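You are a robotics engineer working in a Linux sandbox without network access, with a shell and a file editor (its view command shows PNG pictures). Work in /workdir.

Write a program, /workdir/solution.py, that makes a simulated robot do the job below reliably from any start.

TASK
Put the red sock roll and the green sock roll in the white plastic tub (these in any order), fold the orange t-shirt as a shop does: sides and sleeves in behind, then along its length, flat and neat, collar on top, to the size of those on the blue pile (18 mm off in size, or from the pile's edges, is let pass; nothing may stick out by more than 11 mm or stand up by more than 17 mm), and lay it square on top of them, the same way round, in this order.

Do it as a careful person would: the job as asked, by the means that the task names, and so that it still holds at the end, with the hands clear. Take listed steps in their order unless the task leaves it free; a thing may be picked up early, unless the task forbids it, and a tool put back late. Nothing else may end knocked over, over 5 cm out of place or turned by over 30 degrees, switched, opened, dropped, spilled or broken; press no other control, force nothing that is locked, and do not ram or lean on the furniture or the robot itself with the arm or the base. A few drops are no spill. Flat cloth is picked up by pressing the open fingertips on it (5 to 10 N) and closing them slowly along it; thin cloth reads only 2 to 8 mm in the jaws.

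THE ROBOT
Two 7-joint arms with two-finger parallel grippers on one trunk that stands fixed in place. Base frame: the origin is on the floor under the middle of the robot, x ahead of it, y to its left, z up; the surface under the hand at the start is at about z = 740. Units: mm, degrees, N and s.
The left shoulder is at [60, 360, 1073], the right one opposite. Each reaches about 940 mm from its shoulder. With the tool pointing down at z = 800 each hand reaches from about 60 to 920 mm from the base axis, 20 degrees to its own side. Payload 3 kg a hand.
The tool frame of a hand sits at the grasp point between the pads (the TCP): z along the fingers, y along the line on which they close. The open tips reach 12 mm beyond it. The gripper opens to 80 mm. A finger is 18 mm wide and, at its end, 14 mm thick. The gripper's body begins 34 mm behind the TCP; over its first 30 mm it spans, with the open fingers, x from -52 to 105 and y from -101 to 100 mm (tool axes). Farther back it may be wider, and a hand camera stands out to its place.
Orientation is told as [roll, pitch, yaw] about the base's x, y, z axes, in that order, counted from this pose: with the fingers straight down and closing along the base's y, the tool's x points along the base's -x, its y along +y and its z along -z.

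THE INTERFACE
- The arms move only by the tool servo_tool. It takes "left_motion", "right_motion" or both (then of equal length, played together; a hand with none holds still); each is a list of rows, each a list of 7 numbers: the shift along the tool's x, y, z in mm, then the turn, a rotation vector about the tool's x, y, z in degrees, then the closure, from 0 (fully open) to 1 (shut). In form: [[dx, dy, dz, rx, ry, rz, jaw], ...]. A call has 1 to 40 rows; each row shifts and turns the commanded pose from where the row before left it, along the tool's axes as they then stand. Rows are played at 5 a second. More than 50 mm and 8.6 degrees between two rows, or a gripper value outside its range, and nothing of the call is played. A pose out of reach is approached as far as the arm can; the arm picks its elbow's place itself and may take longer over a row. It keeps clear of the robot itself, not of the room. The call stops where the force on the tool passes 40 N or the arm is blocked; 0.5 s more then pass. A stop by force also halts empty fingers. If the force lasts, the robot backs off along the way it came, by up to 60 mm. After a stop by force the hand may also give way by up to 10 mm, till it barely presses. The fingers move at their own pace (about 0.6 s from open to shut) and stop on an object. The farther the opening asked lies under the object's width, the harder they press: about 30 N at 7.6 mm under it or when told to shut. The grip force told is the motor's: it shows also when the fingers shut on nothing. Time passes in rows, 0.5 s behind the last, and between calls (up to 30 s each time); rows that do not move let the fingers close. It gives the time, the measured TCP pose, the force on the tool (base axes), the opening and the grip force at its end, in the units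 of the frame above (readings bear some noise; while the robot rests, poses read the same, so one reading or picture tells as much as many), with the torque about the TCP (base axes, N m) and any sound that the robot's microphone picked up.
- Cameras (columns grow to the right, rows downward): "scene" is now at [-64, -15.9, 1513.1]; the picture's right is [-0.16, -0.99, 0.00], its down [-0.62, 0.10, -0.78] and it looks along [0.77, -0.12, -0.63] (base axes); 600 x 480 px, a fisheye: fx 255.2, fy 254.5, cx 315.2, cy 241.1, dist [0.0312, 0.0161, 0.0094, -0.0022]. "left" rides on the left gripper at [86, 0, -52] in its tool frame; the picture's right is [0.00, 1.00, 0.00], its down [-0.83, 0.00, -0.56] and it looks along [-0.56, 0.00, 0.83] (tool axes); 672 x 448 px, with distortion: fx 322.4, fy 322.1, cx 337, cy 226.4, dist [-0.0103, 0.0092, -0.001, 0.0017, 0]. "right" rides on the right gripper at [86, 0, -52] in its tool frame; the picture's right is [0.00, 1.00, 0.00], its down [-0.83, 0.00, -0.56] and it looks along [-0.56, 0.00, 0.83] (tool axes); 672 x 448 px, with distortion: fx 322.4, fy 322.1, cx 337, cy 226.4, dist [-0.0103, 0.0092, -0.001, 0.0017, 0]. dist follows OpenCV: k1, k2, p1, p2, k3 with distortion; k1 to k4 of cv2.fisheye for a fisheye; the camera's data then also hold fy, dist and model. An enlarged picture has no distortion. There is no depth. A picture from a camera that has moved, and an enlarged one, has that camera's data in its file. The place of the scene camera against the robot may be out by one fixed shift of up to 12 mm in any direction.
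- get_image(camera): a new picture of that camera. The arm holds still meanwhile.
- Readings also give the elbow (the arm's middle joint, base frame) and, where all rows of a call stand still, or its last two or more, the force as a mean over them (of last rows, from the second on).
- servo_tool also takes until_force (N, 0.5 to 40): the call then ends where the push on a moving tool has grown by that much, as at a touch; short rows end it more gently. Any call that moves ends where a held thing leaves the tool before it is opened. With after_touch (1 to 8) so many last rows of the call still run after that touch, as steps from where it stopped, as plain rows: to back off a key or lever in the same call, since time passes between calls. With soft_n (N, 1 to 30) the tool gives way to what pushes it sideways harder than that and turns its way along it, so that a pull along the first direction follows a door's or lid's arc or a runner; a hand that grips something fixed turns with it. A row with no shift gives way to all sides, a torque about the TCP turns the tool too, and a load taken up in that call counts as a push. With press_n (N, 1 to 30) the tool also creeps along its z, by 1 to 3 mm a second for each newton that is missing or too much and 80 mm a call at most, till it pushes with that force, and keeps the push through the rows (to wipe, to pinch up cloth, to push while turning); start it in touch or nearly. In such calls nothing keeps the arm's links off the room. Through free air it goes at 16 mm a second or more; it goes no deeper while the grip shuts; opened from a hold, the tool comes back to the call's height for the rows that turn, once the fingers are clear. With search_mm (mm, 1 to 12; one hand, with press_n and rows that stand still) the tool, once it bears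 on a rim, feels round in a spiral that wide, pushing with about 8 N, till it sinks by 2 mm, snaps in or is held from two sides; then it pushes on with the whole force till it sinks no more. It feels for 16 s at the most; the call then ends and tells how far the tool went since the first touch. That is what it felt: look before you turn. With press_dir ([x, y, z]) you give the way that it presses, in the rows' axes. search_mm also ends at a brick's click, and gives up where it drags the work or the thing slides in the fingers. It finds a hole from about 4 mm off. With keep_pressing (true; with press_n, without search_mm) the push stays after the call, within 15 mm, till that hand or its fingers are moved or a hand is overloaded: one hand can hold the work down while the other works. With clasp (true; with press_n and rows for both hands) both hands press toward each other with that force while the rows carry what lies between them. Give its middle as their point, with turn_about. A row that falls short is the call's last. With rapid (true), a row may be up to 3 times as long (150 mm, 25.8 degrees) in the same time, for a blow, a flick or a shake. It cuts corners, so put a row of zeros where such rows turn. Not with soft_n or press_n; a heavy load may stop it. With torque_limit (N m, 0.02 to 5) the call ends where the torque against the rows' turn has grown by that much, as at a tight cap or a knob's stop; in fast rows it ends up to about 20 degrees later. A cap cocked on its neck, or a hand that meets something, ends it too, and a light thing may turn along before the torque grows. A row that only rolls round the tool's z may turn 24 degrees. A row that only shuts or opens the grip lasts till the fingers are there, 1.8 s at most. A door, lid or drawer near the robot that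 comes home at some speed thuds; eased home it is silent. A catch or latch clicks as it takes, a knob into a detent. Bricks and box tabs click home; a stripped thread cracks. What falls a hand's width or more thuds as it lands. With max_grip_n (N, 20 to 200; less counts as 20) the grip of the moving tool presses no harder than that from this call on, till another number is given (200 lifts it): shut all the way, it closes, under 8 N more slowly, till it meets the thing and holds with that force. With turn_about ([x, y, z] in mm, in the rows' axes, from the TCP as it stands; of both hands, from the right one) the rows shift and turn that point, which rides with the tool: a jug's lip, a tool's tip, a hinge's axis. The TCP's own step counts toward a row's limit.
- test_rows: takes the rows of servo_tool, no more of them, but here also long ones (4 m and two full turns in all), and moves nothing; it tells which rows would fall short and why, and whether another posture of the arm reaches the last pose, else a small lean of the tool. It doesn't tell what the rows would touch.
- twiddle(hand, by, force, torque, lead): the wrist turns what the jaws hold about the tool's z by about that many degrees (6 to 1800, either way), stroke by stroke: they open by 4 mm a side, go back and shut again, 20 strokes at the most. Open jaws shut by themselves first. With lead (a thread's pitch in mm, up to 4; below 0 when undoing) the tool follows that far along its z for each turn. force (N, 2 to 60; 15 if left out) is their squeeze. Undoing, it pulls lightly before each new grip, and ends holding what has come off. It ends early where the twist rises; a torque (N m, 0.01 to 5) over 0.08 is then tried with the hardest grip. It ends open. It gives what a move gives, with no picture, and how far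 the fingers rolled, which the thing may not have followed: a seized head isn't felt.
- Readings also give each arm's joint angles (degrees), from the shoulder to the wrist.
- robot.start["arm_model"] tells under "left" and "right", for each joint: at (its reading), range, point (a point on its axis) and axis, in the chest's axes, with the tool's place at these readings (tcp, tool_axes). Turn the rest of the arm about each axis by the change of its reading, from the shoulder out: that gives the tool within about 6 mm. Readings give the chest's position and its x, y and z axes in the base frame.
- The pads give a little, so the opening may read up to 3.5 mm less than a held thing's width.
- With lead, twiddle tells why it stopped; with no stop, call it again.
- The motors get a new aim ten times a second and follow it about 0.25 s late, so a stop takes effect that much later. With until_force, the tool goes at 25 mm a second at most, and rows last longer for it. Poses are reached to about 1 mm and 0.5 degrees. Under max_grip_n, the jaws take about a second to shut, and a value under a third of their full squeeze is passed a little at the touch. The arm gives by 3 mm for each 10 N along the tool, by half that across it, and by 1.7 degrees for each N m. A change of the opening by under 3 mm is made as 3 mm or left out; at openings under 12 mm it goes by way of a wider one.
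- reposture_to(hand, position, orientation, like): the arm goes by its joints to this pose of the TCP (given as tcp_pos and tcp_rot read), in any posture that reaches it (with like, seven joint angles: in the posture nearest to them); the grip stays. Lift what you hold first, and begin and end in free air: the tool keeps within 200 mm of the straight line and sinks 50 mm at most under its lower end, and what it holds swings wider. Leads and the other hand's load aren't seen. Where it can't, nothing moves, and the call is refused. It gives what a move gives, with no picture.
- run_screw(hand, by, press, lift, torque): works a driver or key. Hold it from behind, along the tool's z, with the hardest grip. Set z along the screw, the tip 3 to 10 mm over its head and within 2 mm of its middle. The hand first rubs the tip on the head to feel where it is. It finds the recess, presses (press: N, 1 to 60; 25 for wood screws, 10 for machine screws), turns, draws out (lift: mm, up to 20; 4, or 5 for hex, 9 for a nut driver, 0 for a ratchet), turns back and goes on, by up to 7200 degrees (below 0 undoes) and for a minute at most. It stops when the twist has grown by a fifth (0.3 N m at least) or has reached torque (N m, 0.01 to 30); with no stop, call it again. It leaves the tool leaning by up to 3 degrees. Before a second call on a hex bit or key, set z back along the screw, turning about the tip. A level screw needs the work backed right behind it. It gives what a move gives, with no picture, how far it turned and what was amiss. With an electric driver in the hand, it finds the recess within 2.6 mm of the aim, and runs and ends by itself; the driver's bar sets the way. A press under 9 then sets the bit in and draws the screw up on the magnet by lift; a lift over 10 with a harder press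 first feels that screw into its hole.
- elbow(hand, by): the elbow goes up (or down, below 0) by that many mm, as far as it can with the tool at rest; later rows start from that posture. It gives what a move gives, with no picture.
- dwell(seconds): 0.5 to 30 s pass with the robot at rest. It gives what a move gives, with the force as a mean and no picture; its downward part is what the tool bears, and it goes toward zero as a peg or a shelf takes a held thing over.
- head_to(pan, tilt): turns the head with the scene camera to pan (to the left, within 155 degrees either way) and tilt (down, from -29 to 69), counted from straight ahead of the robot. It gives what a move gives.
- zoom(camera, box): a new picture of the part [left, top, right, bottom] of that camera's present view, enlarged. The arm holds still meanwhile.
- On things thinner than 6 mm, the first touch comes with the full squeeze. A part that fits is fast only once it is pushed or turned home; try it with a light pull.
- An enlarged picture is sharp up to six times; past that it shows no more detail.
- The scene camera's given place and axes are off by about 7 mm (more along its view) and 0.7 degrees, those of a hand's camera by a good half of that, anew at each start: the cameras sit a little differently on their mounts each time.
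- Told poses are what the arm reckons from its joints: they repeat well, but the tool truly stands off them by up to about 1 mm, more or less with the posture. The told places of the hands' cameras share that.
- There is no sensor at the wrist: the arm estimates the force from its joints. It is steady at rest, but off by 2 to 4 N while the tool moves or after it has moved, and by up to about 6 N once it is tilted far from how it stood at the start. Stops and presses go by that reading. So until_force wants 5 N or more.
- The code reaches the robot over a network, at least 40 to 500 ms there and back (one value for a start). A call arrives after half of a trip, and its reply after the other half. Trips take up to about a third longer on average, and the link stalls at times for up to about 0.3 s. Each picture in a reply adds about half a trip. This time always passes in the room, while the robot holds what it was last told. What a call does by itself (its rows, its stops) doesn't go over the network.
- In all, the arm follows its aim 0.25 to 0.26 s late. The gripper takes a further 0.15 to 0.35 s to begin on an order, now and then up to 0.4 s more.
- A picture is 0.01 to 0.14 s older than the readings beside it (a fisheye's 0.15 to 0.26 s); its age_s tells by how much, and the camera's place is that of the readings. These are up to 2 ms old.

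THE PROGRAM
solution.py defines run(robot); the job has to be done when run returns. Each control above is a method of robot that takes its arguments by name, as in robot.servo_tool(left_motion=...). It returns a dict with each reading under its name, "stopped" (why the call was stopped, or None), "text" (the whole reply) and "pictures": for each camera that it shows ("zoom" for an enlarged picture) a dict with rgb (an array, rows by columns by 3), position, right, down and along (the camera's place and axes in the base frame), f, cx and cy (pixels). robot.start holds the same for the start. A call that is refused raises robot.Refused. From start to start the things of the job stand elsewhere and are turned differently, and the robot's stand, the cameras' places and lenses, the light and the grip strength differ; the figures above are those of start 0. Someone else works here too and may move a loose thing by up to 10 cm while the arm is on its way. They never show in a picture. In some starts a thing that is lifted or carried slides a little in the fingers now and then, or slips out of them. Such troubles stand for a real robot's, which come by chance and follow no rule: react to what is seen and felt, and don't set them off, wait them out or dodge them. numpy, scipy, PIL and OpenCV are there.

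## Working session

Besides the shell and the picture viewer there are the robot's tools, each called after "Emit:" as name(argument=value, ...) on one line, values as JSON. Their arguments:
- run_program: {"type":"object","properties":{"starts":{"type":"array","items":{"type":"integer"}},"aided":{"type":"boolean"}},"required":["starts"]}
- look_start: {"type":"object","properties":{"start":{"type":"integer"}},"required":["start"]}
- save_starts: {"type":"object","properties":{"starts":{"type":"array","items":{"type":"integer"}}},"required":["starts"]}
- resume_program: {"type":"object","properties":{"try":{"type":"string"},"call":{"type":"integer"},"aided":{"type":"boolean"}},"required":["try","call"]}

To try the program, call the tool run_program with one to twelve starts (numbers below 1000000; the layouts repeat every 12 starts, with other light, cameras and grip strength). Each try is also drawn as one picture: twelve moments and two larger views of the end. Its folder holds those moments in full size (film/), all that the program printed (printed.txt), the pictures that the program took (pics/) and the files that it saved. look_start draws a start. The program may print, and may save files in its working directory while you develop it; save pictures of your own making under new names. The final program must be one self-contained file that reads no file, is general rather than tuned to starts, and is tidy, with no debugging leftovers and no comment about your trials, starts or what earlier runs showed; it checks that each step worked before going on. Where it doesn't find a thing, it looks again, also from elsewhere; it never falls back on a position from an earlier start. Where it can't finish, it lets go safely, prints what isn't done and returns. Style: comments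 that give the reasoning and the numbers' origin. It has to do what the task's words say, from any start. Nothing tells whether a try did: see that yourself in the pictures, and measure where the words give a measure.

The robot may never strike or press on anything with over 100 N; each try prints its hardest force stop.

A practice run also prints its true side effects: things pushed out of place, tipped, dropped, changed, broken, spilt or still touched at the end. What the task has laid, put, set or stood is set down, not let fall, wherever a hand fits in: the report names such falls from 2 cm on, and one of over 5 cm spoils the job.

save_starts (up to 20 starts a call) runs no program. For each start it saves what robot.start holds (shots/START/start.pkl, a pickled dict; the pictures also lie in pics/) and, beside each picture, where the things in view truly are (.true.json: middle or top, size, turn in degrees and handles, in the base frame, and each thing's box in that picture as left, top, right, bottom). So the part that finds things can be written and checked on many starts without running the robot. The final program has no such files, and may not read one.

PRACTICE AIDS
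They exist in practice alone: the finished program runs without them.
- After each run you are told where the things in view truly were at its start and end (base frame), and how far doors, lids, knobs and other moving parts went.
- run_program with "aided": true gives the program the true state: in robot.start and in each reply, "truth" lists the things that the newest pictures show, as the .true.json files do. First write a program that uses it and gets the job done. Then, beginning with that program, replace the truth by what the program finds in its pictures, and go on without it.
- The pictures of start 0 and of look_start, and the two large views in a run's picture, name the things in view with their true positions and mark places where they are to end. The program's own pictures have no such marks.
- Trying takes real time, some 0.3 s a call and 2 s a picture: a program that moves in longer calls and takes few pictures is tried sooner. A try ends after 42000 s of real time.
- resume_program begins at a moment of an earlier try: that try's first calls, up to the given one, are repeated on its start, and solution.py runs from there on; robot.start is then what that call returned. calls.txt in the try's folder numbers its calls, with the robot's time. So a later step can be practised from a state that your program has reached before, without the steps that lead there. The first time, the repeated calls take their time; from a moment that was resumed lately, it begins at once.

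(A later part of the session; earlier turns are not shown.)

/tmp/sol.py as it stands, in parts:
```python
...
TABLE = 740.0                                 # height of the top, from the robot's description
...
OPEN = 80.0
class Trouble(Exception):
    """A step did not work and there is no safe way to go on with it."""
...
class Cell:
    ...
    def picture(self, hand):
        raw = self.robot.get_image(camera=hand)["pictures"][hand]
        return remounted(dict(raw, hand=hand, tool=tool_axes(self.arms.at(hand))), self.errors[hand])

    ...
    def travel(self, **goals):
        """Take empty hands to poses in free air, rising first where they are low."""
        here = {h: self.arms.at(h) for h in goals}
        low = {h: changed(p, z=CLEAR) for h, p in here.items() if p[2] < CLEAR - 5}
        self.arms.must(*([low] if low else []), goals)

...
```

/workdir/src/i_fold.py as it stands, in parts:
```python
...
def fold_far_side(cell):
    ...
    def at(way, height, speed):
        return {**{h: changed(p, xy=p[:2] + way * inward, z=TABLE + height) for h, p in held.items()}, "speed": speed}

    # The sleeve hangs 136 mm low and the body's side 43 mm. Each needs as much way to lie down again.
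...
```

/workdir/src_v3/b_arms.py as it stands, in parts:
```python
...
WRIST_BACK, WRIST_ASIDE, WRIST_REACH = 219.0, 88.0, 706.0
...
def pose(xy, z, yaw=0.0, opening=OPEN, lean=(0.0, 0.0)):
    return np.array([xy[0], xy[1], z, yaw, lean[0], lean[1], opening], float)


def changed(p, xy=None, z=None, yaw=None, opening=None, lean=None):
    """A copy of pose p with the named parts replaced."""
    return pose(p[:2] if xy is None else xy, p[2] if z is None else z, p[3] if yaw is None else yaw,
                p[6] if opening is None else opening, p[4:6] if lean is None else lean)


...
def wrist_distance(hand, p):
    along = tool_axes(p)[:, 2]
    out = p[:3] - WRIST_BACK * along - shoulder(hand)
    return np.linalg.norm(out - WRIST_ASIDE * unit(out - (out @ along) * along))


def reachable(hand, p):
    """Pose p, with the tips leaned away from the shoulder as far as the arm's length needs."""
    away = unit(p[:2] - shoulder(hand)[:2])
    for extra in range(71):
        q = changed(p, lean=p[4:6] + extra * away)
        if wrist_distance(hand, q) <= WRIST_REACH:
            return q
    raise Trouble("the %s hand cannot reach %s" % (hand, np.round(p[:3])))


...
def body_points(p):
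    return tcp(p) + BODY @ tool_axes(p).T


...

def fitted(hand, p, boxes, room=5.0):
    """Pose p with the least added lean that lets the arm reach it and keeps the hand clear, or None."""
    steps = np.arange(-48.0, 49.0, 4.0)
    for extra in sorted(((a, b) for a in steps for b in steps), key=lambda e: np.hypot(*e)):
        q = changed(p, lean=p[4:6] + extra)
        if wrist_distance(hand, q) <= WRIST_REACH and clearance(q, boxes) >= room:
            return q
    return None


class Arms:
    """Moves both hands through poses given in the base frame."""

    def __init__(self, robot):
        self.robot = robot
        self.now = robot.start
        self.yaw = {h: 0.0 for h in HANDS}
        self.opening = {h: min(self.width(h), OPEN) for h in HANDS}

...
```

```bash
cd /workdir; cat src/x8.py src/spy.py src/starts.py build.sh; cat fake.py; cat show.py
```

```text
def note(what, *a):
    print(what, *[("[%s %.1f m%.1f]" % (x.origin, x.turn, x.misfit)) if isinstance(x, Lie) else np.round(x, 3) for x in a])

def which(robot):
    return min(STARTS, key=lambda n: np.linalg.norm(np.array(STARTS[n]) - np.r_[robot.start["left_tcp_pos"], robot.start["right_tcp_pos"]]))

_smooth = smooth_off
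def inspect(cell):
    pile = cell.boxes["pile"]
    sight = look(cell, "right", pile.middle[1], pile.top + 14)
    b = box_round(sight.points, 0); print("packet", b.middle, b.turn, b.length, b.width, "pile", pile.middle, pile.turn)
    cell.travel(right=pose(pile.middle + (-10, -70), TABLE + 363, 0, OPEN, (-10, 0))); cell.picture("right")
    cell.travel(right=pose(pile.middle + (-20, -170), TABLE + 170, 90, OPEN, (0, 25))); cell.picture("right")
    cell.travel(right=pose(pile.middle + (-190, 0), TABLE + 150, 0, OPEN, (30, 0))); cell.picture("right")

def run(robot):
    global smooth_off, DRAG
    cell = Cell(robot); arms = cell.arms
    n = which(robot); style = "ssr"[n % 3]; DRAG = (25.0, 12.0, 38.0, 25.0)[n // 3]
    print("variant", n, style, DRAG)
    def styled(poses, outward):
        if style == "s": return _smooth(poses, outward)
        ajar = {h: changed(p, opening=AJAR) for h, p in poses.items() if h in HANDS}
        return [ajar, {**{h: changed(p, z=p[2] + 40) for h, p in ajar.items()}, "speed": 14}, {h: changed(p, z=p[2] + 105) for h, p in ajar.items()}]
    smooth_off = styled
    _look = look
    def look2(cell, hand, y, z=TABLE + 3):
        s = _look(cell, hand, y, z)
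        if not any(arms.holds(h) for h in HANDS) and abs(y - cell.lane + 20) < 1: peek(cell, (235, 235, 385, 335))
        return s
    globals()["look"] = look2
    try:
        cell.survey()
        put_socks_away(cell)
        empty_basket(cell)
        make_room(cell); print("basket", cell.boxes["basket"].middle, cell.boxes["basket"].turn, "lane", cell.lane)
        fold_and_stack(cell, 3)
        inspect(cell)
    except (Trouble, Lost) as t:
        print("TROUBLE", t); peek(cell)
        if any(arms.holds(h) for h in HANDS): return
    try:
        put_back(cell); print("back", {k: (b.middle, b.turn) for k, b in cell.boxes.items()}, {k: (b.middle, b.turn) for k, b in cell.home.items()})
    except Trouble as t:
        print("TROUBLE", t)


import time as _time, json as _json
_LOG = open("log.txt", "a"); _ST = open("state.jsonl", "a")
def print(*a):
    _LOG.write(" ".join(str(x) for x in a) + "\n"); _LOG.flush()
np.set_printoptions(precision=1, suppress=True, linewidth=200)
PEEK = globals().get("PEEK", False)
_CELL = []
_init = Cell.__init__
def _init2(self, robot):
    _init(self, robot); _CELL.append(self)
Cell.__init__ = _init2
def _box(b): return [list(map(float, b.middle)), float(b.turn), float(b.length), float(b.width), float(b.top)]
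def _dump(n):
    if _CELL:
        c = _CELL[-1]
        _ST.write(_json.dumps(dict(n=n, errors={h: list(map(float, e)) for h, e in c.errors.items()}, boxes={k: _box(b) for k, b in c.boxes.items()},
            home={k: _box(b) for k, b in getattr(c, "home", {}).items()}, front=None if c.front is None else float(c.front), lane=float(getattr(c, "lane", 0) or 0),
            yaw={h: float(v) for h, v in c.arms.yaw.items()}, opening={h: float(v) for h, v in c.arms.opening.items()})) + "\n"); _ST.flush()
def restore(robot, s):
    c = Cell(robot); c.errors = {h: np.array(e) for h, e in s["errors"].items()}; c.boxes = {k: Box(*b) for k, b in s["boxes"].items()}
    c.home = {k: Box(*b) for k, b in s["home"].items()}; c.front = s["front"]; c.lane = s["lane"]; c.arms.yaw = s["yaw"]; c.arms.opening = s["opening"]
    robot._n = s["n"]
    return c
def peek(cell, box=(165, 70, 465, 370)):
    cell.robot.zoom(camera="scene", box=list(box))
class Spy:
    def __init__(self, robot):
        self._r = robot; self.start = robot.start; self.Refused = robot.Refused; self._t = robot.start["time"]; self._n = 0; self._w = _time.time()
    def __getattr__(self, name):
        def call(**k):
            _dump(self._n)
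            r = getattr(self._r, name)(**k); self._n += 1
            s = "  #%d %s t=%.1f(+%.1f) w=%.0f" % (self._n, name[:5], r.get("time", self._t), r.get("time", self._t) - self._t, _time.time() - self._w); self._t = r.get("time", self._t)
            if name == "servo_tool":
                s += " %dr " % len(k.get("left_motion") or k.get("right_motion")) + " ".join(n for n in k if "motion" not in n)
                for h in HANDS:
                    if h + "_motion" in k:
                        s += " %s%s%s w%.1f F%s" % (h[0].upper(), np.round(r[h + "_tcp_pos"]).astype(int), np.round(r[h + "_tcp_rot"]).astype(int), r[h + "_width"], np.round(r[h + "_ft_force"]).astype(int))
                s += " " + " ".join(l[:170] for l in r["text"].split("\n") if not l.startswith(("time", "left_", "right_", "chest", "head", "left joints", "right joints", "truth", "stops so far")))
            elif name in ("get_image", "zoom"):
                s += " " + k["camera"]
                for t in r.get("truth") or []:
                    if "orange" in t.get("name", "") and t["lies_open"] != 0.19: s += " TRUTH %s top %d open %.2f" % (np.array(t["own_corners"] + [t["neck"]]).astype(int).tolist(), t["top_z"], t["lies_open"])
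            print(s)
            if PEEK and name == "servo_tool" and not set(k) & {"press_n"} and any(0.8 < r[h + "_width"] < 14 and r[h + "_tcp_pos"][2] > 880 for h in HANDS):
                self.zoom(camera="scene", box=[165, 70, 465, 370])
            return r
        return call
_run = run
def run(robot):
    spy = Spy(robot)
    try:
        if robot.start['time'] == 0 and globals().get("HEAD", True): spy.head_to(pan=3, tilt=35)
        _run(spy)
    except Exception:
        import traceback; print(traceback.format_exc()); raise
    finally:
        _dump(spy._n)
STARTS = {0: [545.5, 212.6, 1009.0, 554.6, -268.7, 1054.1], 1: [491.5, 246.2, 1016.5, 484.8, -238.6, 1046.6], 2: [630.7, 153.4, 1027.9, 520.1, -386.0, 1070.1], 3: [590.6, 192.9, 1078.1, 453.2, -250.1, 1059.1], 4: [509.1, 160.0, 1071.2, 579.6, -391.1, 1039.8], 5: [488.6, 231.0, 1041.3, 514.2, -210.0, 1103.0], 6: [494.9, 312.0, 1102.9, 586.3, -130.0, 1047.1], 7: [632.7, 236.1, 1012.6, 591.1, -218.1, 1082.3], 8: [531.1, 284.5, 1080.6, 539.8, -138.9, 1001.5], 9: [496.2, 163.3, 1031.3, 526.0, -207.1, 1048.0], 10: [457.5, 251.2, 1060.6, 390.0, -619.2, 1037.3], 11: [524.5, 148.6, 1073.9, 549.4, -300.8, 1090.0], 12: [485.4, 258.2, 1062.3, 611.2, -235.1, 1056.7], 13: [604.5, 237.2, 1019.7, 591.6, -205.0, 1027.5], 14: [566.4, 95.6, 1105.5, 583.3, -332.5, 1013.5], 15: [643.2, 238.5, 1067.3, 522.7, -262.2, 1103.9], 16: [516.0, 186.2, 1020.0, 610.3, -277.3, 1012.6], 17: [582.9, 203.3, 1080.1, 572.1, -347.0, 1093.2], 18: [421.1, 352.2, 1103.4, 573.2, -154.5, 1096.7], 19: [582.4, 236.3, 1067.0, 575.2, -223.7, 1081.9]}
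#!/bin/sh
# build.sh tail.py [more]  -> dev solution with logging
cd /workdir; cat src/[a-y]_*.py "$@" src/spy.py > solution.py; python3 -m py_compile solution.py
"""kinematic stand-in for the robot, with drawn pictures: checks code paths and reach only"""
import sys, glob, pickle, numpy as np, cv2, kin
from scipy.spatial.transform import Rotation as Rot
from layouts import L
def load(tail):
    g={}; src=''.join(open(f).read() for f in sorted(glob.glob('/workdir/src/[a-y]_*.py')))+(open('/workdir/src/starts.py').read()+open(tail).read() if tail else '')
    open('/tmp/sol.py','w').write(src); exec(compile(src,'/tmp/sol.py','exec'),g); return g
DOWN=np.diag([-1.,1,-1])
class Fake:
    class Refused(Exception): pass
    def __init__(s,g,n,ik=True):
        s.g=g; s.start=pickle.load(open(f'/workdir/shots/{n}/start.pkl','rb')); s.ik=ik
        s.p={h:np.array(s.start[h+'_tcp_pos'],float) for h in('left','right')}; s.R={h:DOWN.copy() for h in s.p}; s.w={h:80. for h in s.p}; s.q={h:None for h in s.p}
        B=g['Box']; l=dict(L[n]); l.setdefault('pile',(678,-334,-90))
        s.box={'pile':B(l['pile'][:2],l['pile'][2]+90,226,205,781),'basket':B(l['basket'][:2],l['basket'][2]+90,310,234,800),'tub':B(l['tub'][:2],l['tub'][2],182,129,785)}
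        s.edge=l['pile'][1]+910; s.shirt=s.box['basket'].middle+np.array([[-90,-70],[90,-70],[90,70],[-90,70]]); s.z=780; s.t=0; s.grip=4.0
    def reply(s):
        r={'stopped':None,'text':'','time':s.t}
        for h in s.p:
            r[h+'_tcp_pos']=s.p[h].copy(); r[h+'_tcp_rot']=Rot.from_matrix(s.R[h]@DOWN).as_euler('xyz',degrees=True); r[h+'_width']=s.w[h]; r[h+'_ft_force']=[0,0,0]
        return r
    def servo_tool(s,left_motion=None,right_motion=None,**k):
        M={h:m for h,m in(('left',left_motion),('right',right_motion)) if m}; n=len(next(iter(M.values()))); assert n<=40 and all(len(m)==n for m in M.values())
        for i in range(n):
            for h,m in M.items():
                r=np.array(m[i]); assert np.linalg.norm(r[:3])<=50 and np.linalg.norm(r[3:6])<=8.6,(h,r)
                s.p[h]=s.p[h]+s.R[h]@r[:3]; s.R[h]=s.R[h]@Rot.from_rotvec(r[3:6],degrees=True).as_matrix(); s.w[h]=max(80*(1-r[6]),s.grip)
                if s.ik and np.abs(r[:6]).max()>0.01:
                    s.q[h],e,a,_=kin.ik(h,s.p[h],s.R[h],s.q[h],it=22)
                    if e>3 or a>2: print('  !! IK',h,np.round(s.p[h]),np.round(Rot.from_matrix(s.R[h]@DOWN).as_euler('xyz',degrees=True)),'err %.0f %.0f'%(e,a),np.round(s.q[h]))
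                P=s.p[h]+s.g['BODY']@s.R[h].T
                c=min([P[:,2].min()-740]+[np.maximum(b.gap(P),P[:,2]-b.top).min() for b in s.box.values()])
                if c<3: print('  !! body',h,np.round(s.p[h]),'%.0f'%c)
            d=np.linalg.norm(s.p['left']-s.p['right'])
            if d<250 and not getattr(s,'close',0): print('  !! hands %.0f'%d,np.round(s.p['left']),np.round(s.p['right']))
        s.t+=n*0.2+1.0
        return s.reply()
    def get_image(s,camera):
        R=s.R[camera]; pic=dict(position=s.p[camera]+R@[86,0,-52],right=R@[0,1,0],down=R@[-.829,0,-.559],along=R@[-.559,0,.829],f=322.,cx=337.,cy=226.)
        im=np.full((448,672,3),60,np.uint8)
        def poly(P,z,c):
            P=np.asarray(P,float); P=np.vstack([np.linspace(a,b,12) for a,b in zip(P,np.roll(P,-1,0))]); Q=np.c_[P,np.full(len(P),z)]
            Q=Q[(Q-pic['position'])@pic['along']>20]
            if len(Q)>2: cv2.fillPoly(im,[np.round(np.clip(np.stack(s.g['project'](pic,Q),1),-5000,5000)*16).astype(np.int32)],c,cv2.LINE_AA,4)
        poly([[530,s.edge],[1370,s.edge],[1370,s.edge-1200],[530,s.edge-1200]],740,(160,128,92))
        for n,c in(('pile',(70,92,122)),('basket',(130,128,120)),('tub',(190,188,176))):
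            for z in np.linspace(745,s.box[n].top,5): poly(s.box[n].corners(),z,c)
        poly(s.shirt,s.z,(210,143,66)); pic['rgb']=im; s.last=im
        return dict(s.reply(),pictures={camera:pic})
def stage(g,f):
    half=g['NECK']+g['SHOULDER']+g['CUFF']+[(187,200),(180,260),(180,g['LENGTH'])]; full=np.array(half+g['mirrored'](half),float); Lie=g['Lie']
    def after(name,fn,before=None):
        old=g[name]
        def new(*a,**k):
            print('>>',name,'t=%.0f'%f.t)
            if before: before(*a)
            r=old(*a,**k); fn(*a); return r
        g[name]=new
    def put(P,z=743): f.shirt=P; f.z=z
    g['mount_errors']=lambda p:{h:np.zeros(6) for h in f.p}; g['put_socks_away']=lambda c:c.find('tub','right')
    y=f.box['basket'].middle[1]-117
    oc=g['carry']
    def carry(cell,*l,**k):
        if f.z==780: put(np.array([[650,y-330],[740,y-200],[700,y-60],[580,y-100]]))
        return oc(cell,*l,**k)
    g['carry']=carry
    after('take_end',lambda *a:0,lambda *a:put(np.array([[690,130],[700,-50],[600,-200],[590,0]])))
    after('lay_diagonal',lambda c,y:put(Lie((612,y-142),38).at(full)))
    after('spread',lambda c,*a:put(Lie((745,c.lane-257),88).at(np.clip(full,(-999,0),(130,999)))))
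    after('fold_near_side',lambda c,*a:put(Lie((667,c.lane-257),90).at(np.clip(full,(-105,0),(999,999)))))
    after('fold_far_side',lambda *a:put(np.c_[np.minimum(f.shirt[:,0],772),f.shirt[:,1]]))
    after('fold_onto_pile',lambda *a:(put(f.box['pile'].moved(f.box['pile'].middle,f.box['pile'].turn).corners(),795),setattr(f,'close',0)),lambda *a:setattr(f,'close',1))
    g['Sight'].ring=lambda *a:0.08; g['peek']=lambda *a:0
    sl=g['Cell'].slide
    def slide(self,name,hand,goal,contact,within):
        print('>> slide',name,np.round(goal.middle),'t=%.0f'%f.t); full=name; name=name.split()[-1]
        if np.linalg.norm(goal.middle-self.boxes[full].middle)<within: return self.boxes[full]
        keep=f.box.pop(name); fd=self.find
        def find(*a): 
            if name=='pile' and f.z>790: f.shirt=f.shirt+goal.middle-keep.middle
            f.box[name]=keep.moved(goal.middle,goal.turn); del self.find; return fd(*a)
        self.find=find; return sl(self,full,hand,goal,contact,within)
    g['Cell'].slide=slide
if __name__=='__main__':
    np.set_printoptions(precision=1,suppress=True,linewidth=200)
    for n in map(int,sys.argv[2:]):
        print('=====',n); g=load(sys.argv[1] if sys.argv[1]!='-' else None); f=Fake(g,n); stage(g,f)
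        try: g['run'](f)
        except KeyError as e: print('KeyError',e); cv2.imwrite('/workdir/view/m.png',f.last[...,::-1])
        print('t=%.0f'%f.t)
from pv9 import *
import sys
def show(run,first=0,last=999,cols=2,out='view/a.png',res=0.9,box=(470,960,-230,430)):
    ims=[];lab=[]
    for n,c,t,f in pics_with_truth('runs/'+run):
        if not first<=n<=last: continue
        if c in('zoom','scene'):
            im=Image.open(f).convert('RGB'); h=int((box[1]-box[0])/res); ims.append(np.array(im.resize((int(im.width*h/im.height),h))))
        else: ims.append(planview(load_pic(f),*box,res=res,marks=t or ()))
        lab.append('%s #%d %s'%(run,n,c))
    return ims,lab
if __name__=='__main__':
    ims,lab=show(sys.argv[1],*map(int,sys.argv[2:4])); mont(ims,'view/a.png',3 if len(ims)>4 else 2,labels=lab)
```

```bash
cd /workdir; python3 - <<'E'
import re
p='src/b_arms.py'; s=open(p).read()
s=s.replace('''    """Pose p, with the tips leaned away from the shoulder as far as the arm's length needs."""
''','''    """Pose p, leaned away from the shoulder as the arm's length needs, with the gripper's body off the table."""
''').replace('''        if wrist_distance(hand, q) <= WRIST_REACH:
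            return q
    raise Trouble("the %s hand cannot reach''','''        if wrist_distance(hand, q) <= WRIST_REACH:
            return changed(q, z=q[2] + max(0.0, TABLE + 4 - body_points(q)[:, 2].min()))
    raise Trouble("the %s hand cannot reach''')
i=s.index('def fitted'); j=s.index('class Arms')
s=s[:i]+s[j:]
open(p,'w').write(s)
p='src/x8.py'; s=open(p).read()
s=s.replace('''    cell.travel(right=pose(pile.middle + (-190, 0), TABLE + 150, 0, OPEN, (30, 0))); cell.picture("right")
''','''    cell.travel(right=pose(pile.middle + (-10, -70), TABLE + 363, 0, OPEN, (-10, 0)))
''')
open(p,'w').write(s)
E
time python3 fake.py src/x8.py 2 6 7 2>&1 | head -120
```

```text
===== 2
variant 2 r 25.0
>> slide basket [1052.  240.] t=43
basket [1051.  240.] 0.0 lane 129.5
>> take_end t=66
>> lay_diagonal t=90
sleeve [[610.4 -81.4] 37.7 m0.5] [[553.5 250.2] -18.3 m4.4]
>> spread t=105
spread [[ 745.2 -128.5] 88.0 m0.5] [[ 744.  -126.6] 88.0 m0.4] 425.872 0.08
>> fold_near_side t=126
>> fold_far_side t=139
near fold [[ 667.5 -128.4] 90.0 m0.4] [-105.7 -105.7] [180.9 180.8] 0.08
strip [666.2 114.8] -90.0 483.0 213.0 [-104.3 -104.3] [104.3 104.3] [208.6 208.5] 4.0
>> slide pile [ 668. -252.] t=161
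>> fold_onto_pile t=174
  !! hands 217 [ 569. -121.  920.] [ 579. -338.  924.]
packet [ 667.7 -252. ] 0.0 227.99996948242188 208.49996948242188 pile [ 669.2 -252. ] 0.0
>> slide basket [708. 198.] t=209
>> slide full pile [ 685. -526.] t=223
back {'basket': (array([708.6, 198.2]), 2.0095536708831787), 'pile': (array([ 669.2, -252. ]), 0.0), 'tub': (array([ 934.5, -455. ]), -85.95551490783691), 'full pile': (array([ 684.7, -525.8]), -1.2453689575195312)} {'basket': (array([708.2, 198.3]), 1.9749343395233154), 'pile': (array([ 684.6, -526.1]), -7.016502380371094)}
t=237
===== 6
variant 6 s 38.0
>> slide basket [1052.  466.] t=43
basket [1051.   466.5] 0.0 lane 172.99883120122678
>> take_end t=71
>> lay_diagonal t=95
sleeve [[610.4   7.6] 37.7 m2.3] [[558.7 335.8] -19.2 m5.2]
>> spread t=109
spread [[745.8 -85.1] 88.1 m0.5] [[744.  -83.1] 88.0 m0.4] 426.11 0.08
>> fold_near_side t=131
>> fold_far_side t=145
near fold [[667.6 -84.9] 90.0 m0.4] [-105.7 -105.7] [180.9 180.8] 0.08
  !! body left [801. 387. 763.] -3
  !! body left [801. 387. 763.] -3
  !! body left [813. 387. 763.] -3
  !! body left [825. 387. 763.] -3
  !! body right [822. -40. 763.] 3
  !! body left [837. 387. 763.] -3
  !! body right [833. -40. 762.] -2
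strip [666.2 158.2] -90.0 483.0 213.0 [-104.3 -104.3] [104.3 104.3] [208.6 208.5] 4.0
>> fold_onto_pile t=168
  !! hands 218 [552. -86. 921.] [ 566. -303.  925.]
packet [ 698.9 -215. ] 1.123302698135376 228.86805725097656 209.25416564941406 pile [ 700.7 -215. ] 0.971021831035614
>> slide basket [714. 466.] t=203
back {'basket': (array([714.1, 466.2]), -3.0664901733398438), 'pile': (array([ 700.7, -215. ]), 0.971021831035614), 'tub': (array([ 933.8, -177.4]), -82.87498331069946)} {'basket': (array([713.5, 466.1]), -3.039398193359375)}
t=217
===== 7
variant 7 s 38.0
>> slide basket [1053.  317.] t=43
basket [1051.8  317.2] 0.0 lane 134.0
>> take_end t=69
>> lay_diagonal t=94
sleeve [[610.4 -81.4] 37.7 m0.5] [[553.7 249.8] -18.3 m4.4]
>> spread t=108
spread [[ 745.2 -124. ] 88.0 m0.5] [[ 743.9 -122.1] 87.9 m0.4] 425.874 0.08
>> fold_near_side t=130
>> fold_far_side t=143
near fold [[ 667.6 -123.9] 90.0 m0.4] [-105.7 -105.7] [180.9 180.8] 0.08
  !! body left [801. 348. 763.] -3
  !! body left [801. 348. 763.] -3
  !! body left [813. 348. 763.] -3
  !! body left [825. 348. 763.] -3
  !! body left [837. 348. 763.] -3
strip [666.2 119.2] -90.0 483.0 213.0 [-104.3 -104.3] [104.3 104.3] [208.6 208.5] 4.0
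>> slide pile [ 668. -247.] t=166
>> fold_onto_pile t=178
  !! hands 217 [ 524. -116.  920.] [ 534. -333.  924.]
packet [ 667.7 -247.5] 0.0 227.99996948242188 208.49996948242188 pile [ 669.2 -247.5] 0.0
>> slide basket [735. 317.] t=213
>> slide full pile [ 699. -394.] t=228
back {'basket': (array([735.8, 316.9]), -6.0300140380859375), 'pile': (array([ 669.2, -247.5]), 0.0), 'tub': (array([ 937.8, -282.8]), -90.0), 'full pile': (array([ 699.1, -394.4]), 1.7623909711837769)} {'basket': (array([735. , 316.8]), -5.984947204589844), 'pile': (array([ 699.4, -393.9]), 7.943472385406494)}
t=240
real	0m29.185s
user	0m28.736s
sys	0m0.831s
```

```bash
cd /workdir; python3 - <<'E'
p='src/i_fold.py'; s=open(p).read()
s=s.replace('''        return {**{h: changed(p, xy=p[:2] + way * inward, z=TABLE + height) for h, p in held.items()}, "speed": speed}
''','''        # The lean lifts the far end of the gripper's body over the basket's rim.
        return {**{h: changed(p, xy=p[:2] + way * inward, z=TABLE + height, lean=-8 * inward) for h, p in held.items()}, "speed": speed}
''')
open(p,'w').write(s)
E
python3 fake.py src/x8.py 6 7 0 3 2>&1 | grep -E "==|!!|TROUBLE|^t=" | head -60; ./build.sh src/starts.py src/x8.py; wc -l solution.py
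```

```text
===== 6
  !! body right [833. -40. 762.] -0
  !! hands 218 [552. -86. 921.] [ 566. -303.  925.]
t=217
===== 7
  !! hands 217 [ 524. -116.  920.] [ 534. -333.  924.]
t=240
===== 0
  !! hands 217 [ 524. -116.  920.] [ 534. -333.  924.]
t=284
===== 3
  !! hands 217 [ 524. -116.  920.] [ 534. -333.  924.]
t=237
1339 solution.py
```

Emit:
run_program(starts=[0,1,2,3,4,5,6,7,8,9,10,11], aided=true)

```text
start 0: the program ran to its end; ended at 260 s after 129 calls; force stops 1, the hardest at 40 N; side effects: none; picture: runs/011_start0/film.png
truly, at the start (base frame, mm): red sock roll middle [627.0, -194.0, 762.0], turned -79.0 degrees; tub top [941.0, -318.0, 744.0], turned -84.0 degrees; green sock roll middle [760.0, -197.0, 762.0], turned -99.0 degrees; orange t-shirt middle [735.0, 362.0, 769.0], its own corners (two of the hem, then the upper outer ends) [[723.0, 277.0, 746.0], [768.0, 355.0, 758.0], [633.0, 356.0, 745.0], [806.0, 336.0, 745.0]], the middle of its top edge [659.0, 440.0, 747.0], 19% lying open; folded blue t-shirt middle [698.0, -389.0, 771.0], turned -75.0 degrees; grey laundry basket middle [733.0, 370.0, 770.0], turned -99.0 degrees; folded blue t-shirt middle [705.0, -393.0, 750.0], turned -77.0 degrees
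truly, at the end (base frame, mm): red sock roll middle [935.0, -357.0, 766.0], turned 7.0 degrees; tub top [941.0, -318.0, 744.0], turned -84.0 degrees; green sock roll middle [926.0, -284.0, 766.0], turned 7.0 degrees; orange t-shirt middle [765.0, 126.0, 757.0], its own corners (two of the hem, then the upper outer ends) [[844.0, 325.0, 746.0], [702.0, 352.0, 746.0], [515.0, 89.0, 739.0], [735.0, 19.0, 750.0]], the middle of its top edge [748.0, -81.0, 742.0], 61% lying open; folded blue t-shirt middle [698.0, -389.0, 771.0], turned -75.0 degrees; folded blue t-shirt middle [705.0, -393.0, 750.0], turned -77.0 degrees; grey laundry basket middle [744.0, 367.0, 770.0], turned -100.0 degrees

start 1: the program ran to its end; ended at 264 s after 129 calls; force stops 1, the hardest at 40 N; side effects: none; picture: runs/011_start1/film.png
truly, at the start (base frame, mm): red sock roll middle [669.0, -173.0, 762.0], turned -75.0 degrees; tub top [917.0, -275.0, 744.0], turned -90.0 degrees; green sock roll middle [767.0, -191.0, 762.0], turned -98.0 degrees; orange t-shirt middle [742.0, 318.0, 769.0], its own corners (two of the hem, then the upper outer ends) [[737.0, 233.0, 746.0], [774.0, 314.0, 758.0], [641.0, 304.0, 745.0], [814.0, 297.0, 745.0]], the middle of its top edge [660.0, 390.0, 747.0], 19% lying open; folded blue t-shirt middle [685.0, -374.0, 771.0], turned -83.0 degrees; grey laundry basket middle [739.0, 326.0, 770.0], turned -94.0 degrees; folded blue t-shirt middle [692.0, -378.0, 750.0], turned -86.0 degrees
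truly, at the end (base frame, mm): red sock roll middle [906.0, -237.0, 766.0], turned -1.0 degrees; tub top [916.0, -276.0, 744.0], turned -90.0 degrees; green sock roll middle [904.0, -311.0, 766.0], turned 1.0 degrees; orange t-shirt middle [753.0, 124.0, 756.0], its own corners (two of the hem, then the upper outer ends) [[863.0, 354.0, 749.0], [657.0, 353.0, 747.0], [506.0, 47.0, 722.0], [737.0, 37.0, 751.0]], the middle of its top edge [753.0, -86.0, 742.0], 66% lying open; folded blue t-shirt middle [685.0, -374.0, 771.0], turned -83.0 degrees; folded blue t-shirt middle [692.0, -378.0, 750.0], turned -86.0 degrees; grey laundry basket middle [748.0, 325.0, 770.0], turned -95.0 degrees

start 2: the program ran to its end; ended at 296 s after 121 calls; force stops 2, the hardest at 45 N; side effects: wa pile was pushed out of place; picture: runs/011_start2/film.png
truly, at the start (base frame, mm): red sock roll middle [624.0, -332.0, 762.0], turned -104.0 degrees; tub top [936.0, -455.0, 744.0], turned -86.0 degrees; green sock roll middle [750.0, -349.0, 762.0], turned -94.0 degrees; orange t-shirt middle [712.0, 191.0, 769.0], its own corners (two of the hem, then the upper outer ends) [[716.0, 105.0, 746.0], [744.0, 190.0, 758.0], [613.0, 165.0, 745.0], [785.0, 178.0, 745.0]], the middle of its top edge [622.0, 253.0, 747.0], 19% lying open; grey laundry basket middle [708.0, 198.0, 770.0], turned -88.0 degrees; folded blue t-shirt middle [683.0, -526.0, 771.0], turned -97.0 degrees; folded blue t-shirt middle [689.0, -532.0, 750.0], turned -100.0 degrees
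truly, at the end (base frame, mm): red sock roll middle [930.0, -497.0, 766.0], turned 4.0 degrees; tub top [935.0, -455.0, 744.0], turned -86.0 degrees; green sock roll middle [923.0, -420.0, 766.0], turned 5.0 degrees; orange t-shirt middle [697.0, 97.0, 747.0], its own corners (two of the hem, then the upper outer ends) [[760.0, 356.0, 742.0], [579.0, 341.0, 742.0], [664.0, -41.0, 745.0], [691.0, -34.0, 742.0]], the middle of its top edge [704.0, -119.0, 742.0], 61% lying open; grey laundry basket middle [1048.0, 211.0, 770.0], turned -90.0 degrees; folded blue t-shirt middle [669.0, -261.0, 771.0], turned -89.0 degrees; folded blue t-shirt middle [675.0, -266.0, 750.0], turned -92.0 degrees

start 3: the program ran to its end; ended at 328 s after 153 calls; force stops 2, the hardest at 40 N; side effects: none; picture: runs/011_start3/film.png
truly, at the start (base frame, mm): red sock roll middle [621.0, -221.0, 762.0], turned -62.0 degrees; tub top [927.0, -335.0, 744.0], turned -83.0 degrees; green sock roll middle [744.0, -229.0, 762.0], turned -93.0 degrees; orange t-shirt middle [711.0, 285.0, 769.0], its own corners (two of the hem, then the upper outer ends) [[713.0, 199.0, 746.0], [744.0, 283.0, 758.0], [612.0, 262.0, 745.0], [785.0, 270.0, 745.0]], the middle of its top edge [624.0, 350.0, 747.0], 19% lying open; grey laundry basket middle [708.0, 292.0, 770.0], turned -90.0 degrees; folded blue t-shirt middle [693.0, -427.0, 771.0], turned -89.0 degrees; folded blue t-shirt middle [699.0, -432.0, 750.0], turned -92.0 degrees
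truly, at the end (base frame, mm): red sock roll middle [921.0, -381.0, 766.0], turned 1.0 degrees; tub top [925.0, -334.0, 744.0], turned -84.0 degrees; green sock roll middle [910.0, -298.0, 766.0], turned 7.0 degrees; orange t-shirt middle [589.0, 83.0, 724.0], its own corners (two of the hem, then the upper outer ends) [[501.0, 171.0, 602.0], [538.0, 156.0, 532.0], [653.0, -23.0, 741.0], [650.0, 1.0, 742.0]], the middle of its top edge [721.0, -54.0, 742.0], 34% lying open; folded blue t-shirt middle [693.0, -427.0, 771.0], turned -89.0 degrees; folded blue t-shirt middle [699.0, -432.0, 750.0], turned -92.0 degrees; grey laundry basket middle [717.0, 291.0, 770.0], turned -89.0 degrees

start 4: the program ran to its end; ended at 286 s after 114 calls; force stops 0; side effects: wa tee on the floor; picture: runs/011_start4/film.png
truly, at the start (base frame, mm): red sock roll middle [613.0, -292.0, 762.0], turned -109.0 degrees; tub top [947.0, -403.0, 744.0], turned -96.0 degrees; green sock roll middle [747.0, -297.0, 762.0], turned -94.0 degrees; orange t-shirt middle [723.0, 261.0, 769.0], its own corners (two of the hem, then the upper outer ends) [[707.0, 177.0, 746.0], [755.0, 253.0, 758.0], [621.0, 259.0, 745.0], [792.0, 232.0, 745.0]], the middle of its top edge [650.0, 342.0, 747.0], 19% lying open; folded blue t-shirt middle [678.0, -482.0, 771.0], turned -95.0 degrees; folded blue t-shirt middle [684.0, -488.0, 750.0], turned -98.0 degrees; grey laundry basket middle [721.0, 269.0, 770.0], turned -101.0 degrees
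truly, at the end (base frame, mm): red sock roll middle [940.0, -367.0, 766.0], turned -6.0 degrees; tub top [947.0, -404.0, 744.0], turned -96.0 degrees; green sock roll middle [933.0, -438.0, 766.0], turned -6.0 degrees; orange t-shirt middle [524.0, 8.0, 28.0], its own corners (two of the hem, then the upper outer ends) [[519.0, 10.0, 1.0], [618.0, -125.0, 2.0], [678.0, -18.0, 5.0], [459.0, 40.0, 27.0]], the middle of its top edge [462.0, 87.0, 50.0], 19% lying open; folded blue t-shirt middle [678.0, -482.0, 771.0], turned -95.0 degrees; folded blue t-shirt middle [684.0, -488.0, 750.0], turned -98.0 degrees; grey laundry basket middle [724.0, 255.0, 770.0], turned -101.0 degrees

start 5: the program ran to its end; ended at 298 s after 142 calls; force stops 0; side effects: none; picture: runs/011_start5/film.png
truly, at the start (base frame, mm): red sock roll middle [625.0, -230.0, 762.0], turned -109.0 degrees; tub top [920.0, -368.0, 744.0], turned -102.0 degrees; green sock roll middle [771.0, -240.0, 762.0], turned -78.0 degrees; orange t-shirt middle [737.0, 255.0, 769.0], its own corners (two of the hem, then the upper outer ends) [[726.0, 170.0, 746.0], [769.0, 248.0, 758.0], [635.0, 247.0, 745.0], [807.0, 229.0, 745.0]], the middle of its top edge [660.0, 332.0, 747.0], 19% lying open; grey laundry basket middle [734.0, 263.0, 770.0], turned -98.0 degrees; folded blue t-shirt middle [683.0, -414.0, 771.0], turned -87.0 degrees; folded blue t-shirt middle [690.0, -419.0, 750.0], turned -90.0 degrees
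truly, at the end (base frame, mm): red sock roll middle [919.0, -327.0, 766.0], turned -16.0 degrees; tub top [919.0, -369.0, 744.0], turned -102.0 degrees; green sock roll middle [903.0, -401.0, 766.0], turned -12.0 degrees; orange t-shirt middle [577.0, 91.0, 714.0], its own corners (two of the hem, then the upper outer ends) [[513.0, 204.0, 566.0], [538.0, 134.0, 513.0], [641.0, -3.0, 741.0], [661.0, 52.0, 742.0]], the middle of its top edge [729.0, -22.0, 742.0], 31% lying open; folded blue t-shirt middle [683.0, -414.0, 771.0], turned -87.0 degrees; folded blue t-shirt middle [690.0, -419.0, 750.0], turned -90.0 degrees

start 6: the program ran to its end; ended at 324 s after 128 calls; force stops 3, the hardest at 54 N; side effects: none; picture: runs/011_start6/film.png
truly, at the start (base frame, mm): red sock roll middle [637.0, -39.0, 762.0], turned -91.0 degrees; tub top [935.0, -177.0, 744.0], turned -83.0 degrees; green sock roll middle [760.0, -32.0, 762.0], turned -113.0 degrees; orange t-shirt middle [716.0, 459.0, 769.0], its own corners (two of the hem, then the upper outer ends) [[712.0, 373.0, 746.0], [749.0, 455.0, 758.0], [615.0, 442.0, 745.0], [788.0, 439.0, 745.0]], the middle of its top edge [633.0, 529.0, 747.0], 19% lying open; folded blue t-shirt middle [699.0, -215.0, 771.0], turned -89.0 degrees; folded blue t-shirt middle [705.0, -220.0, 750.0], turned -91.0 degrees; grey laundry basket middle [713.0, 466.0, 770.0], turned -93.0 degrees
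truly, at the end (base frame, mm): red sock roll middle [923.0, -136.0, 766.0], turned 4.0 degrees; tub top [935.0, -177.0, 744.0], turned -83.0 degrees; green sock roll middle [936.0, -214.0, 766.0], turned 4.0 degrees; orange t-shirt middle [768.0, 126.0, 746.0], its own corners (two of the hem, then the upper outer ends) [[933.0, 399.0, 753.0], [895.0, 73.0, 742.0], [498.0, 53.0, 731.0], [732.0, 59.0, 747.0]], the middle of its top edge [756.0, -67.0, 742.0], 58% lying open; grey laundry basket middle [704.0, 514.0, 770.0], turned -79.0 degrees

start 7: the program ran to its end; ended at 260 s after 106 calls; force stops 1, the hardest at 40 N; side effects: wa tee is still touched; picture: runs/011_start7/film.png
truly, at the start (base frame, mm): red sock roll middle [656.0, -175.0, 762.0], turned -72.0 degrees; tub top [940.0, -283.0, 744.0], turned -90.0 degrees; green sock roll middle [746.0, -181.0, 762.0], turned -96.0 degrees; orange t-shirt middle [736.0, 309.0, 769.0], its own corners (two of the hem, then the upper outer ends) [[728.0, 224.0, 746.0], [769.0, 304.0, 758.0], [635.0, 298.0, 745.0], [808.0, 286.0, 745.0]], the middle of its top edge [657.0, 384.0, 747.0], 19% lying open; grey laundry basket middle [734.0, 317.0, 770.0], turned -96.0 degrees; folded blue t-shirt middle [698.0, -394.0, 771.0], turned -82.0 degrees; folded blue t-shirt middle [705.0, -399.0, 750.0], turned -85.0 degrees
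truly, at the end (base frame, mm): red sock roll middle [934.0, -248.0, 766.0], turned -1.0 degrees; tub top [940.0, -284.0, 744.0], turned -89.0 degrees; green sock roll middle [930.0, -317.0, 766.0], turned 0.0 degrees; orange t-shirt middle [706.0, 105.0, 746.0], its own corners (two of the hem, then the upper outer ends) [[894.0, 337.0, 755.0], [636.0, 351.0, 742.0], [648.0, -25.0, 741.0], [906.0, -40.0, 744.0]], the middle of its top edge [663.0, -109.0, 742.0], 77% lying open; grey laundry basket middle [1048.0, 300.0, 770.0], turned -90.0 degrees; white plastic tub middle [940.0, -284.0, 762.0], turned -89.0 degrees; folded blue t-shirt middle [698.0, -394.0, 771.0], turned -82.0 degrees; folded blue t-shirt middle [705.0, -399.0, 750.0], turned -85.0 degrees

start 8: the program ran to its end; ended at 246 s after 103 calls; force stops 0; side effects: wa tee is still touched; picture: runs/011_start8/film.png
truly, at the start (base frame, mm): red sock roll middle [635.0, -121.0, 762.0], turned -111.0 degrees; tub top [943.0, -264.0, 744.0], turned -96.0 degrees; green sock roll middle [737.0, -150.0, 762.0], turned -106.0 degrees; orange t-shirt middle [738.0, 391.0, 769.0], its own corners (two of the hem, then the upper outer ends) [[744.0, 305.0, 746.0], [771.0, 391.0, 758.0], [640.0, 363.0, 745.0], [813.0, 379.0, 745.0]], the middle of its top edge [648.0, 452.0, 747.0], 19% lying open; folded blue t-shirt middle [699.0, -315.0, 771.0], turned -89.0 degrees; folded blue t-shirt middle [705.0, -320.0, 750.0], turned -91.0 degrees; grey laundry basket middle [735.0, 398.0, 770.0], turned -87.0 degrees
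truly, at the end (base frame, mm): red sock roll middle [938.0, -227.0, 766.0], turned -6.0 degrees; tub top [943.0, -265.0, 744.0], turned -95.0 degrees; green sock roll middle [931.0, -298.0, 766.0], turned -5.0 degrees; orange t-shirt middle [770.0, 77.0, 747.0], its own corners (two of the hem, then the upper outer ends) [[664.0, 39.0, 748.0], [822.0, -178.0, 742.0], [574.0, -72.0, 747.0], [875.0, 308.0, 764.0]], the middle of its top edge [645.0, 204.0, 743.0], 59% lying open; folded blue t-shirt middle [699.0, -315.0, 771.0], turned -89.0 degrees; folded blue t-shirt middle [705.0, -320.0, 750.0], turned -91.0 degrees; white plastic tub middle [943.0, -265.0, 762.0], turned -95.0 degrees

start 9: the program ran to its end; ended at 421 s after 192 calls; force stops 0; side effects: none; picture: runs/011_start9/film.png
truly, at the start (base frame, mm): red sock roll middle [640.0, -228.0, 762.0], turned -105.0 degrees; tub top [937.0, -328.0, 744.0], turned -93.0 degrees; green sock roll middle [754.0, -268.0, 762.0], turned -98.0 degrees; orange t-shirt middle [724.0, 301.0, 769.0], its own corners (two of the hem, then the upper outer ends) [[732.0, 216.0, 746.0], [756.0, 302.0, 758.0], [626.0, 271.0, 745.0], [798.0, 292.0, 745.0]], the middle of its top edge [631.0, 360.0, 747.0], 19% lying open; grey laundry basket middle [720.0, 309.0, 770.0], turned -85.0 degrees; folded blue t-shirt middle [698.0, -431.0, 771.0], turned -88.0 degrees; folded blue t-shirt middle [705.0, -437.0, 750.0], turned -90.0 degrees
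truly, at the end (base frame, mm): red sock roll middle [929.0, -293.0, 766.0], turned -2.0 degrees; tub top [937.0, -328.0, 744.0], turned -93.0 degrees; green sock roll middle [936.0, -365.0, 767.0], turned -3.0 degrees; orange t-shirt middle [594.0, 76.0, 721.0], its own corners (two of the hem, then the upper outer ends) [[511.0, 164.0, 605.0], [538.0, 181.0, 526.0], [641.0, -32.0, 741.0], [688.0, 10.0, 743.0]], the middle of its top edge [725.0, -66.0, 742.0], 37% lying open; folded blue t-shirt middle [698.0, -431.0, 771.0], turned -88.0 degrees; folded blue t-shirt middle [705.0, -437.0, 750.0], turned -90.0 degrees; grey laundry basket middle [678.0, 293.0, 770.0], turned -89.0 degrees

start 10: the program ran to its end; ended at 391 s after 183 calls; force stops 0; side effects: none; picture: runs/011_start10/film.png
truly, at the start (base frame, mm): red sock roll middle [655.0, -141.0, 762.0], turned -112.0 degrees; tub top [909.0, -249.0, 744.0], turned -92.0 degrees; green sock roll middle [777.0, -132.0, 762.0], turned -106.0 degrees; orange t-shirt middle [724.0, 407.0, 769.0], its own corners (two of the hem, then the upper outer ends) [[737.0, 322.0, 746.0], [756.0, 410.0, 758.0], [628.0, 370.0, 745.0], [799.0, 402.0, 745.0]], the middle of its top edge [628.0, 458.0, 747.0], 19% lying open; grey laundry basket middle [719.0, 414.0, 770.0], turned -81.0 degrees
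truly, at the end (base frame, mm): red sock roll middle [900.0, -207.0, 766.0], turned 1.0 degrees; tub top [907.0, -247.0, 744.0], turned -92.0 degrees; green sock roll middle [897.0, -284.0, 766.0], turned -4.0 degrees; orange t-shirt middle [718.0, 138.0, 746.0], its own corners (two of the hem, then the upper outer ends) [[721.0, 8.0, 753.0], [711.0, -154.0, 753.0], [524.0, 129.0, 673.0], [743.0, 299.0, 778.0]], the middle of its top edge [621.0, 299.0, 755.0], 66% lying open; grey laundry basket middle [726.0, 432.0, 770.0], turned -82.0 degrees; folded blue t-shirt middle [677.0, -334.0, 771.0], turned -90.0 degrees; folded blue t-shirt middle [683.0, -340.0, 750.0], turned -93.0 degrees

start 11: the program ran to its end; ended at 291 s after 108 calls; force stops 1, the hardest at 53 N; side effects: wa tee on the floor; picture: runs/011_start11/film.png
truly, at the start (base frame, mm): red sock roll middle [615.0, -332.0, 762.0], turned -116.0 degrees; tub top [941.0, -440.0, 744.0], turned -83.0 degrees; green sock roll middle [757.0, -322.0, 762.0], turned -107.0 degrees; orange t-shirt middle [723.0, 219.0, 769.0], its own corners (two of the hem, then the upper outer ends) [[718.0, 133.0, 746.0], [755.0, 215.0, 758.0], [622.0, 203.0, 745.0], [795.0, 199.0, 745.0]], the middle of its top edge [640.0, 290.0, 747.0], 19% lying open; grey laundry basket middle [720.0, 227.0, 770.0], turned -94.0 degrees; folded blue t-shirt middle [681.0, -510.0, 771.0], turned -89.0 degrees; folded blue t-shirt middle [688.0, -515.0, 750.0], turned -91.0 degrees
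truly, at the end (base frame, mm): red sock roll middle [936.0, -476.0, 766.0], turned 6.0 degrees; green sock roll middle [925.0, -403.0, 766.0], turned 7.0 degrees; orange t-shirt middle [503.0, -13.0, 31.0], its own corners (two of the hem, then the upper outer ends) [[507.0, 75.0, 1.0], [594.0, -13.0, 4.0], [621.0, -79.0, 12.0], [387.0, 42.0, 10.0]], the middle of its top edge [558.0, -14.0, 21.0], 18% lying open; folded blue t-shirt middle [681.0, -510.0, 771.0], turned -89.0 degrees; folded blue t-shirt middle [688.0, -515.0, 750.0], turned -91.0 degrees; grey laundry basket middle [727.0, 214.0, 770.0], turned -93.0 degrees
```

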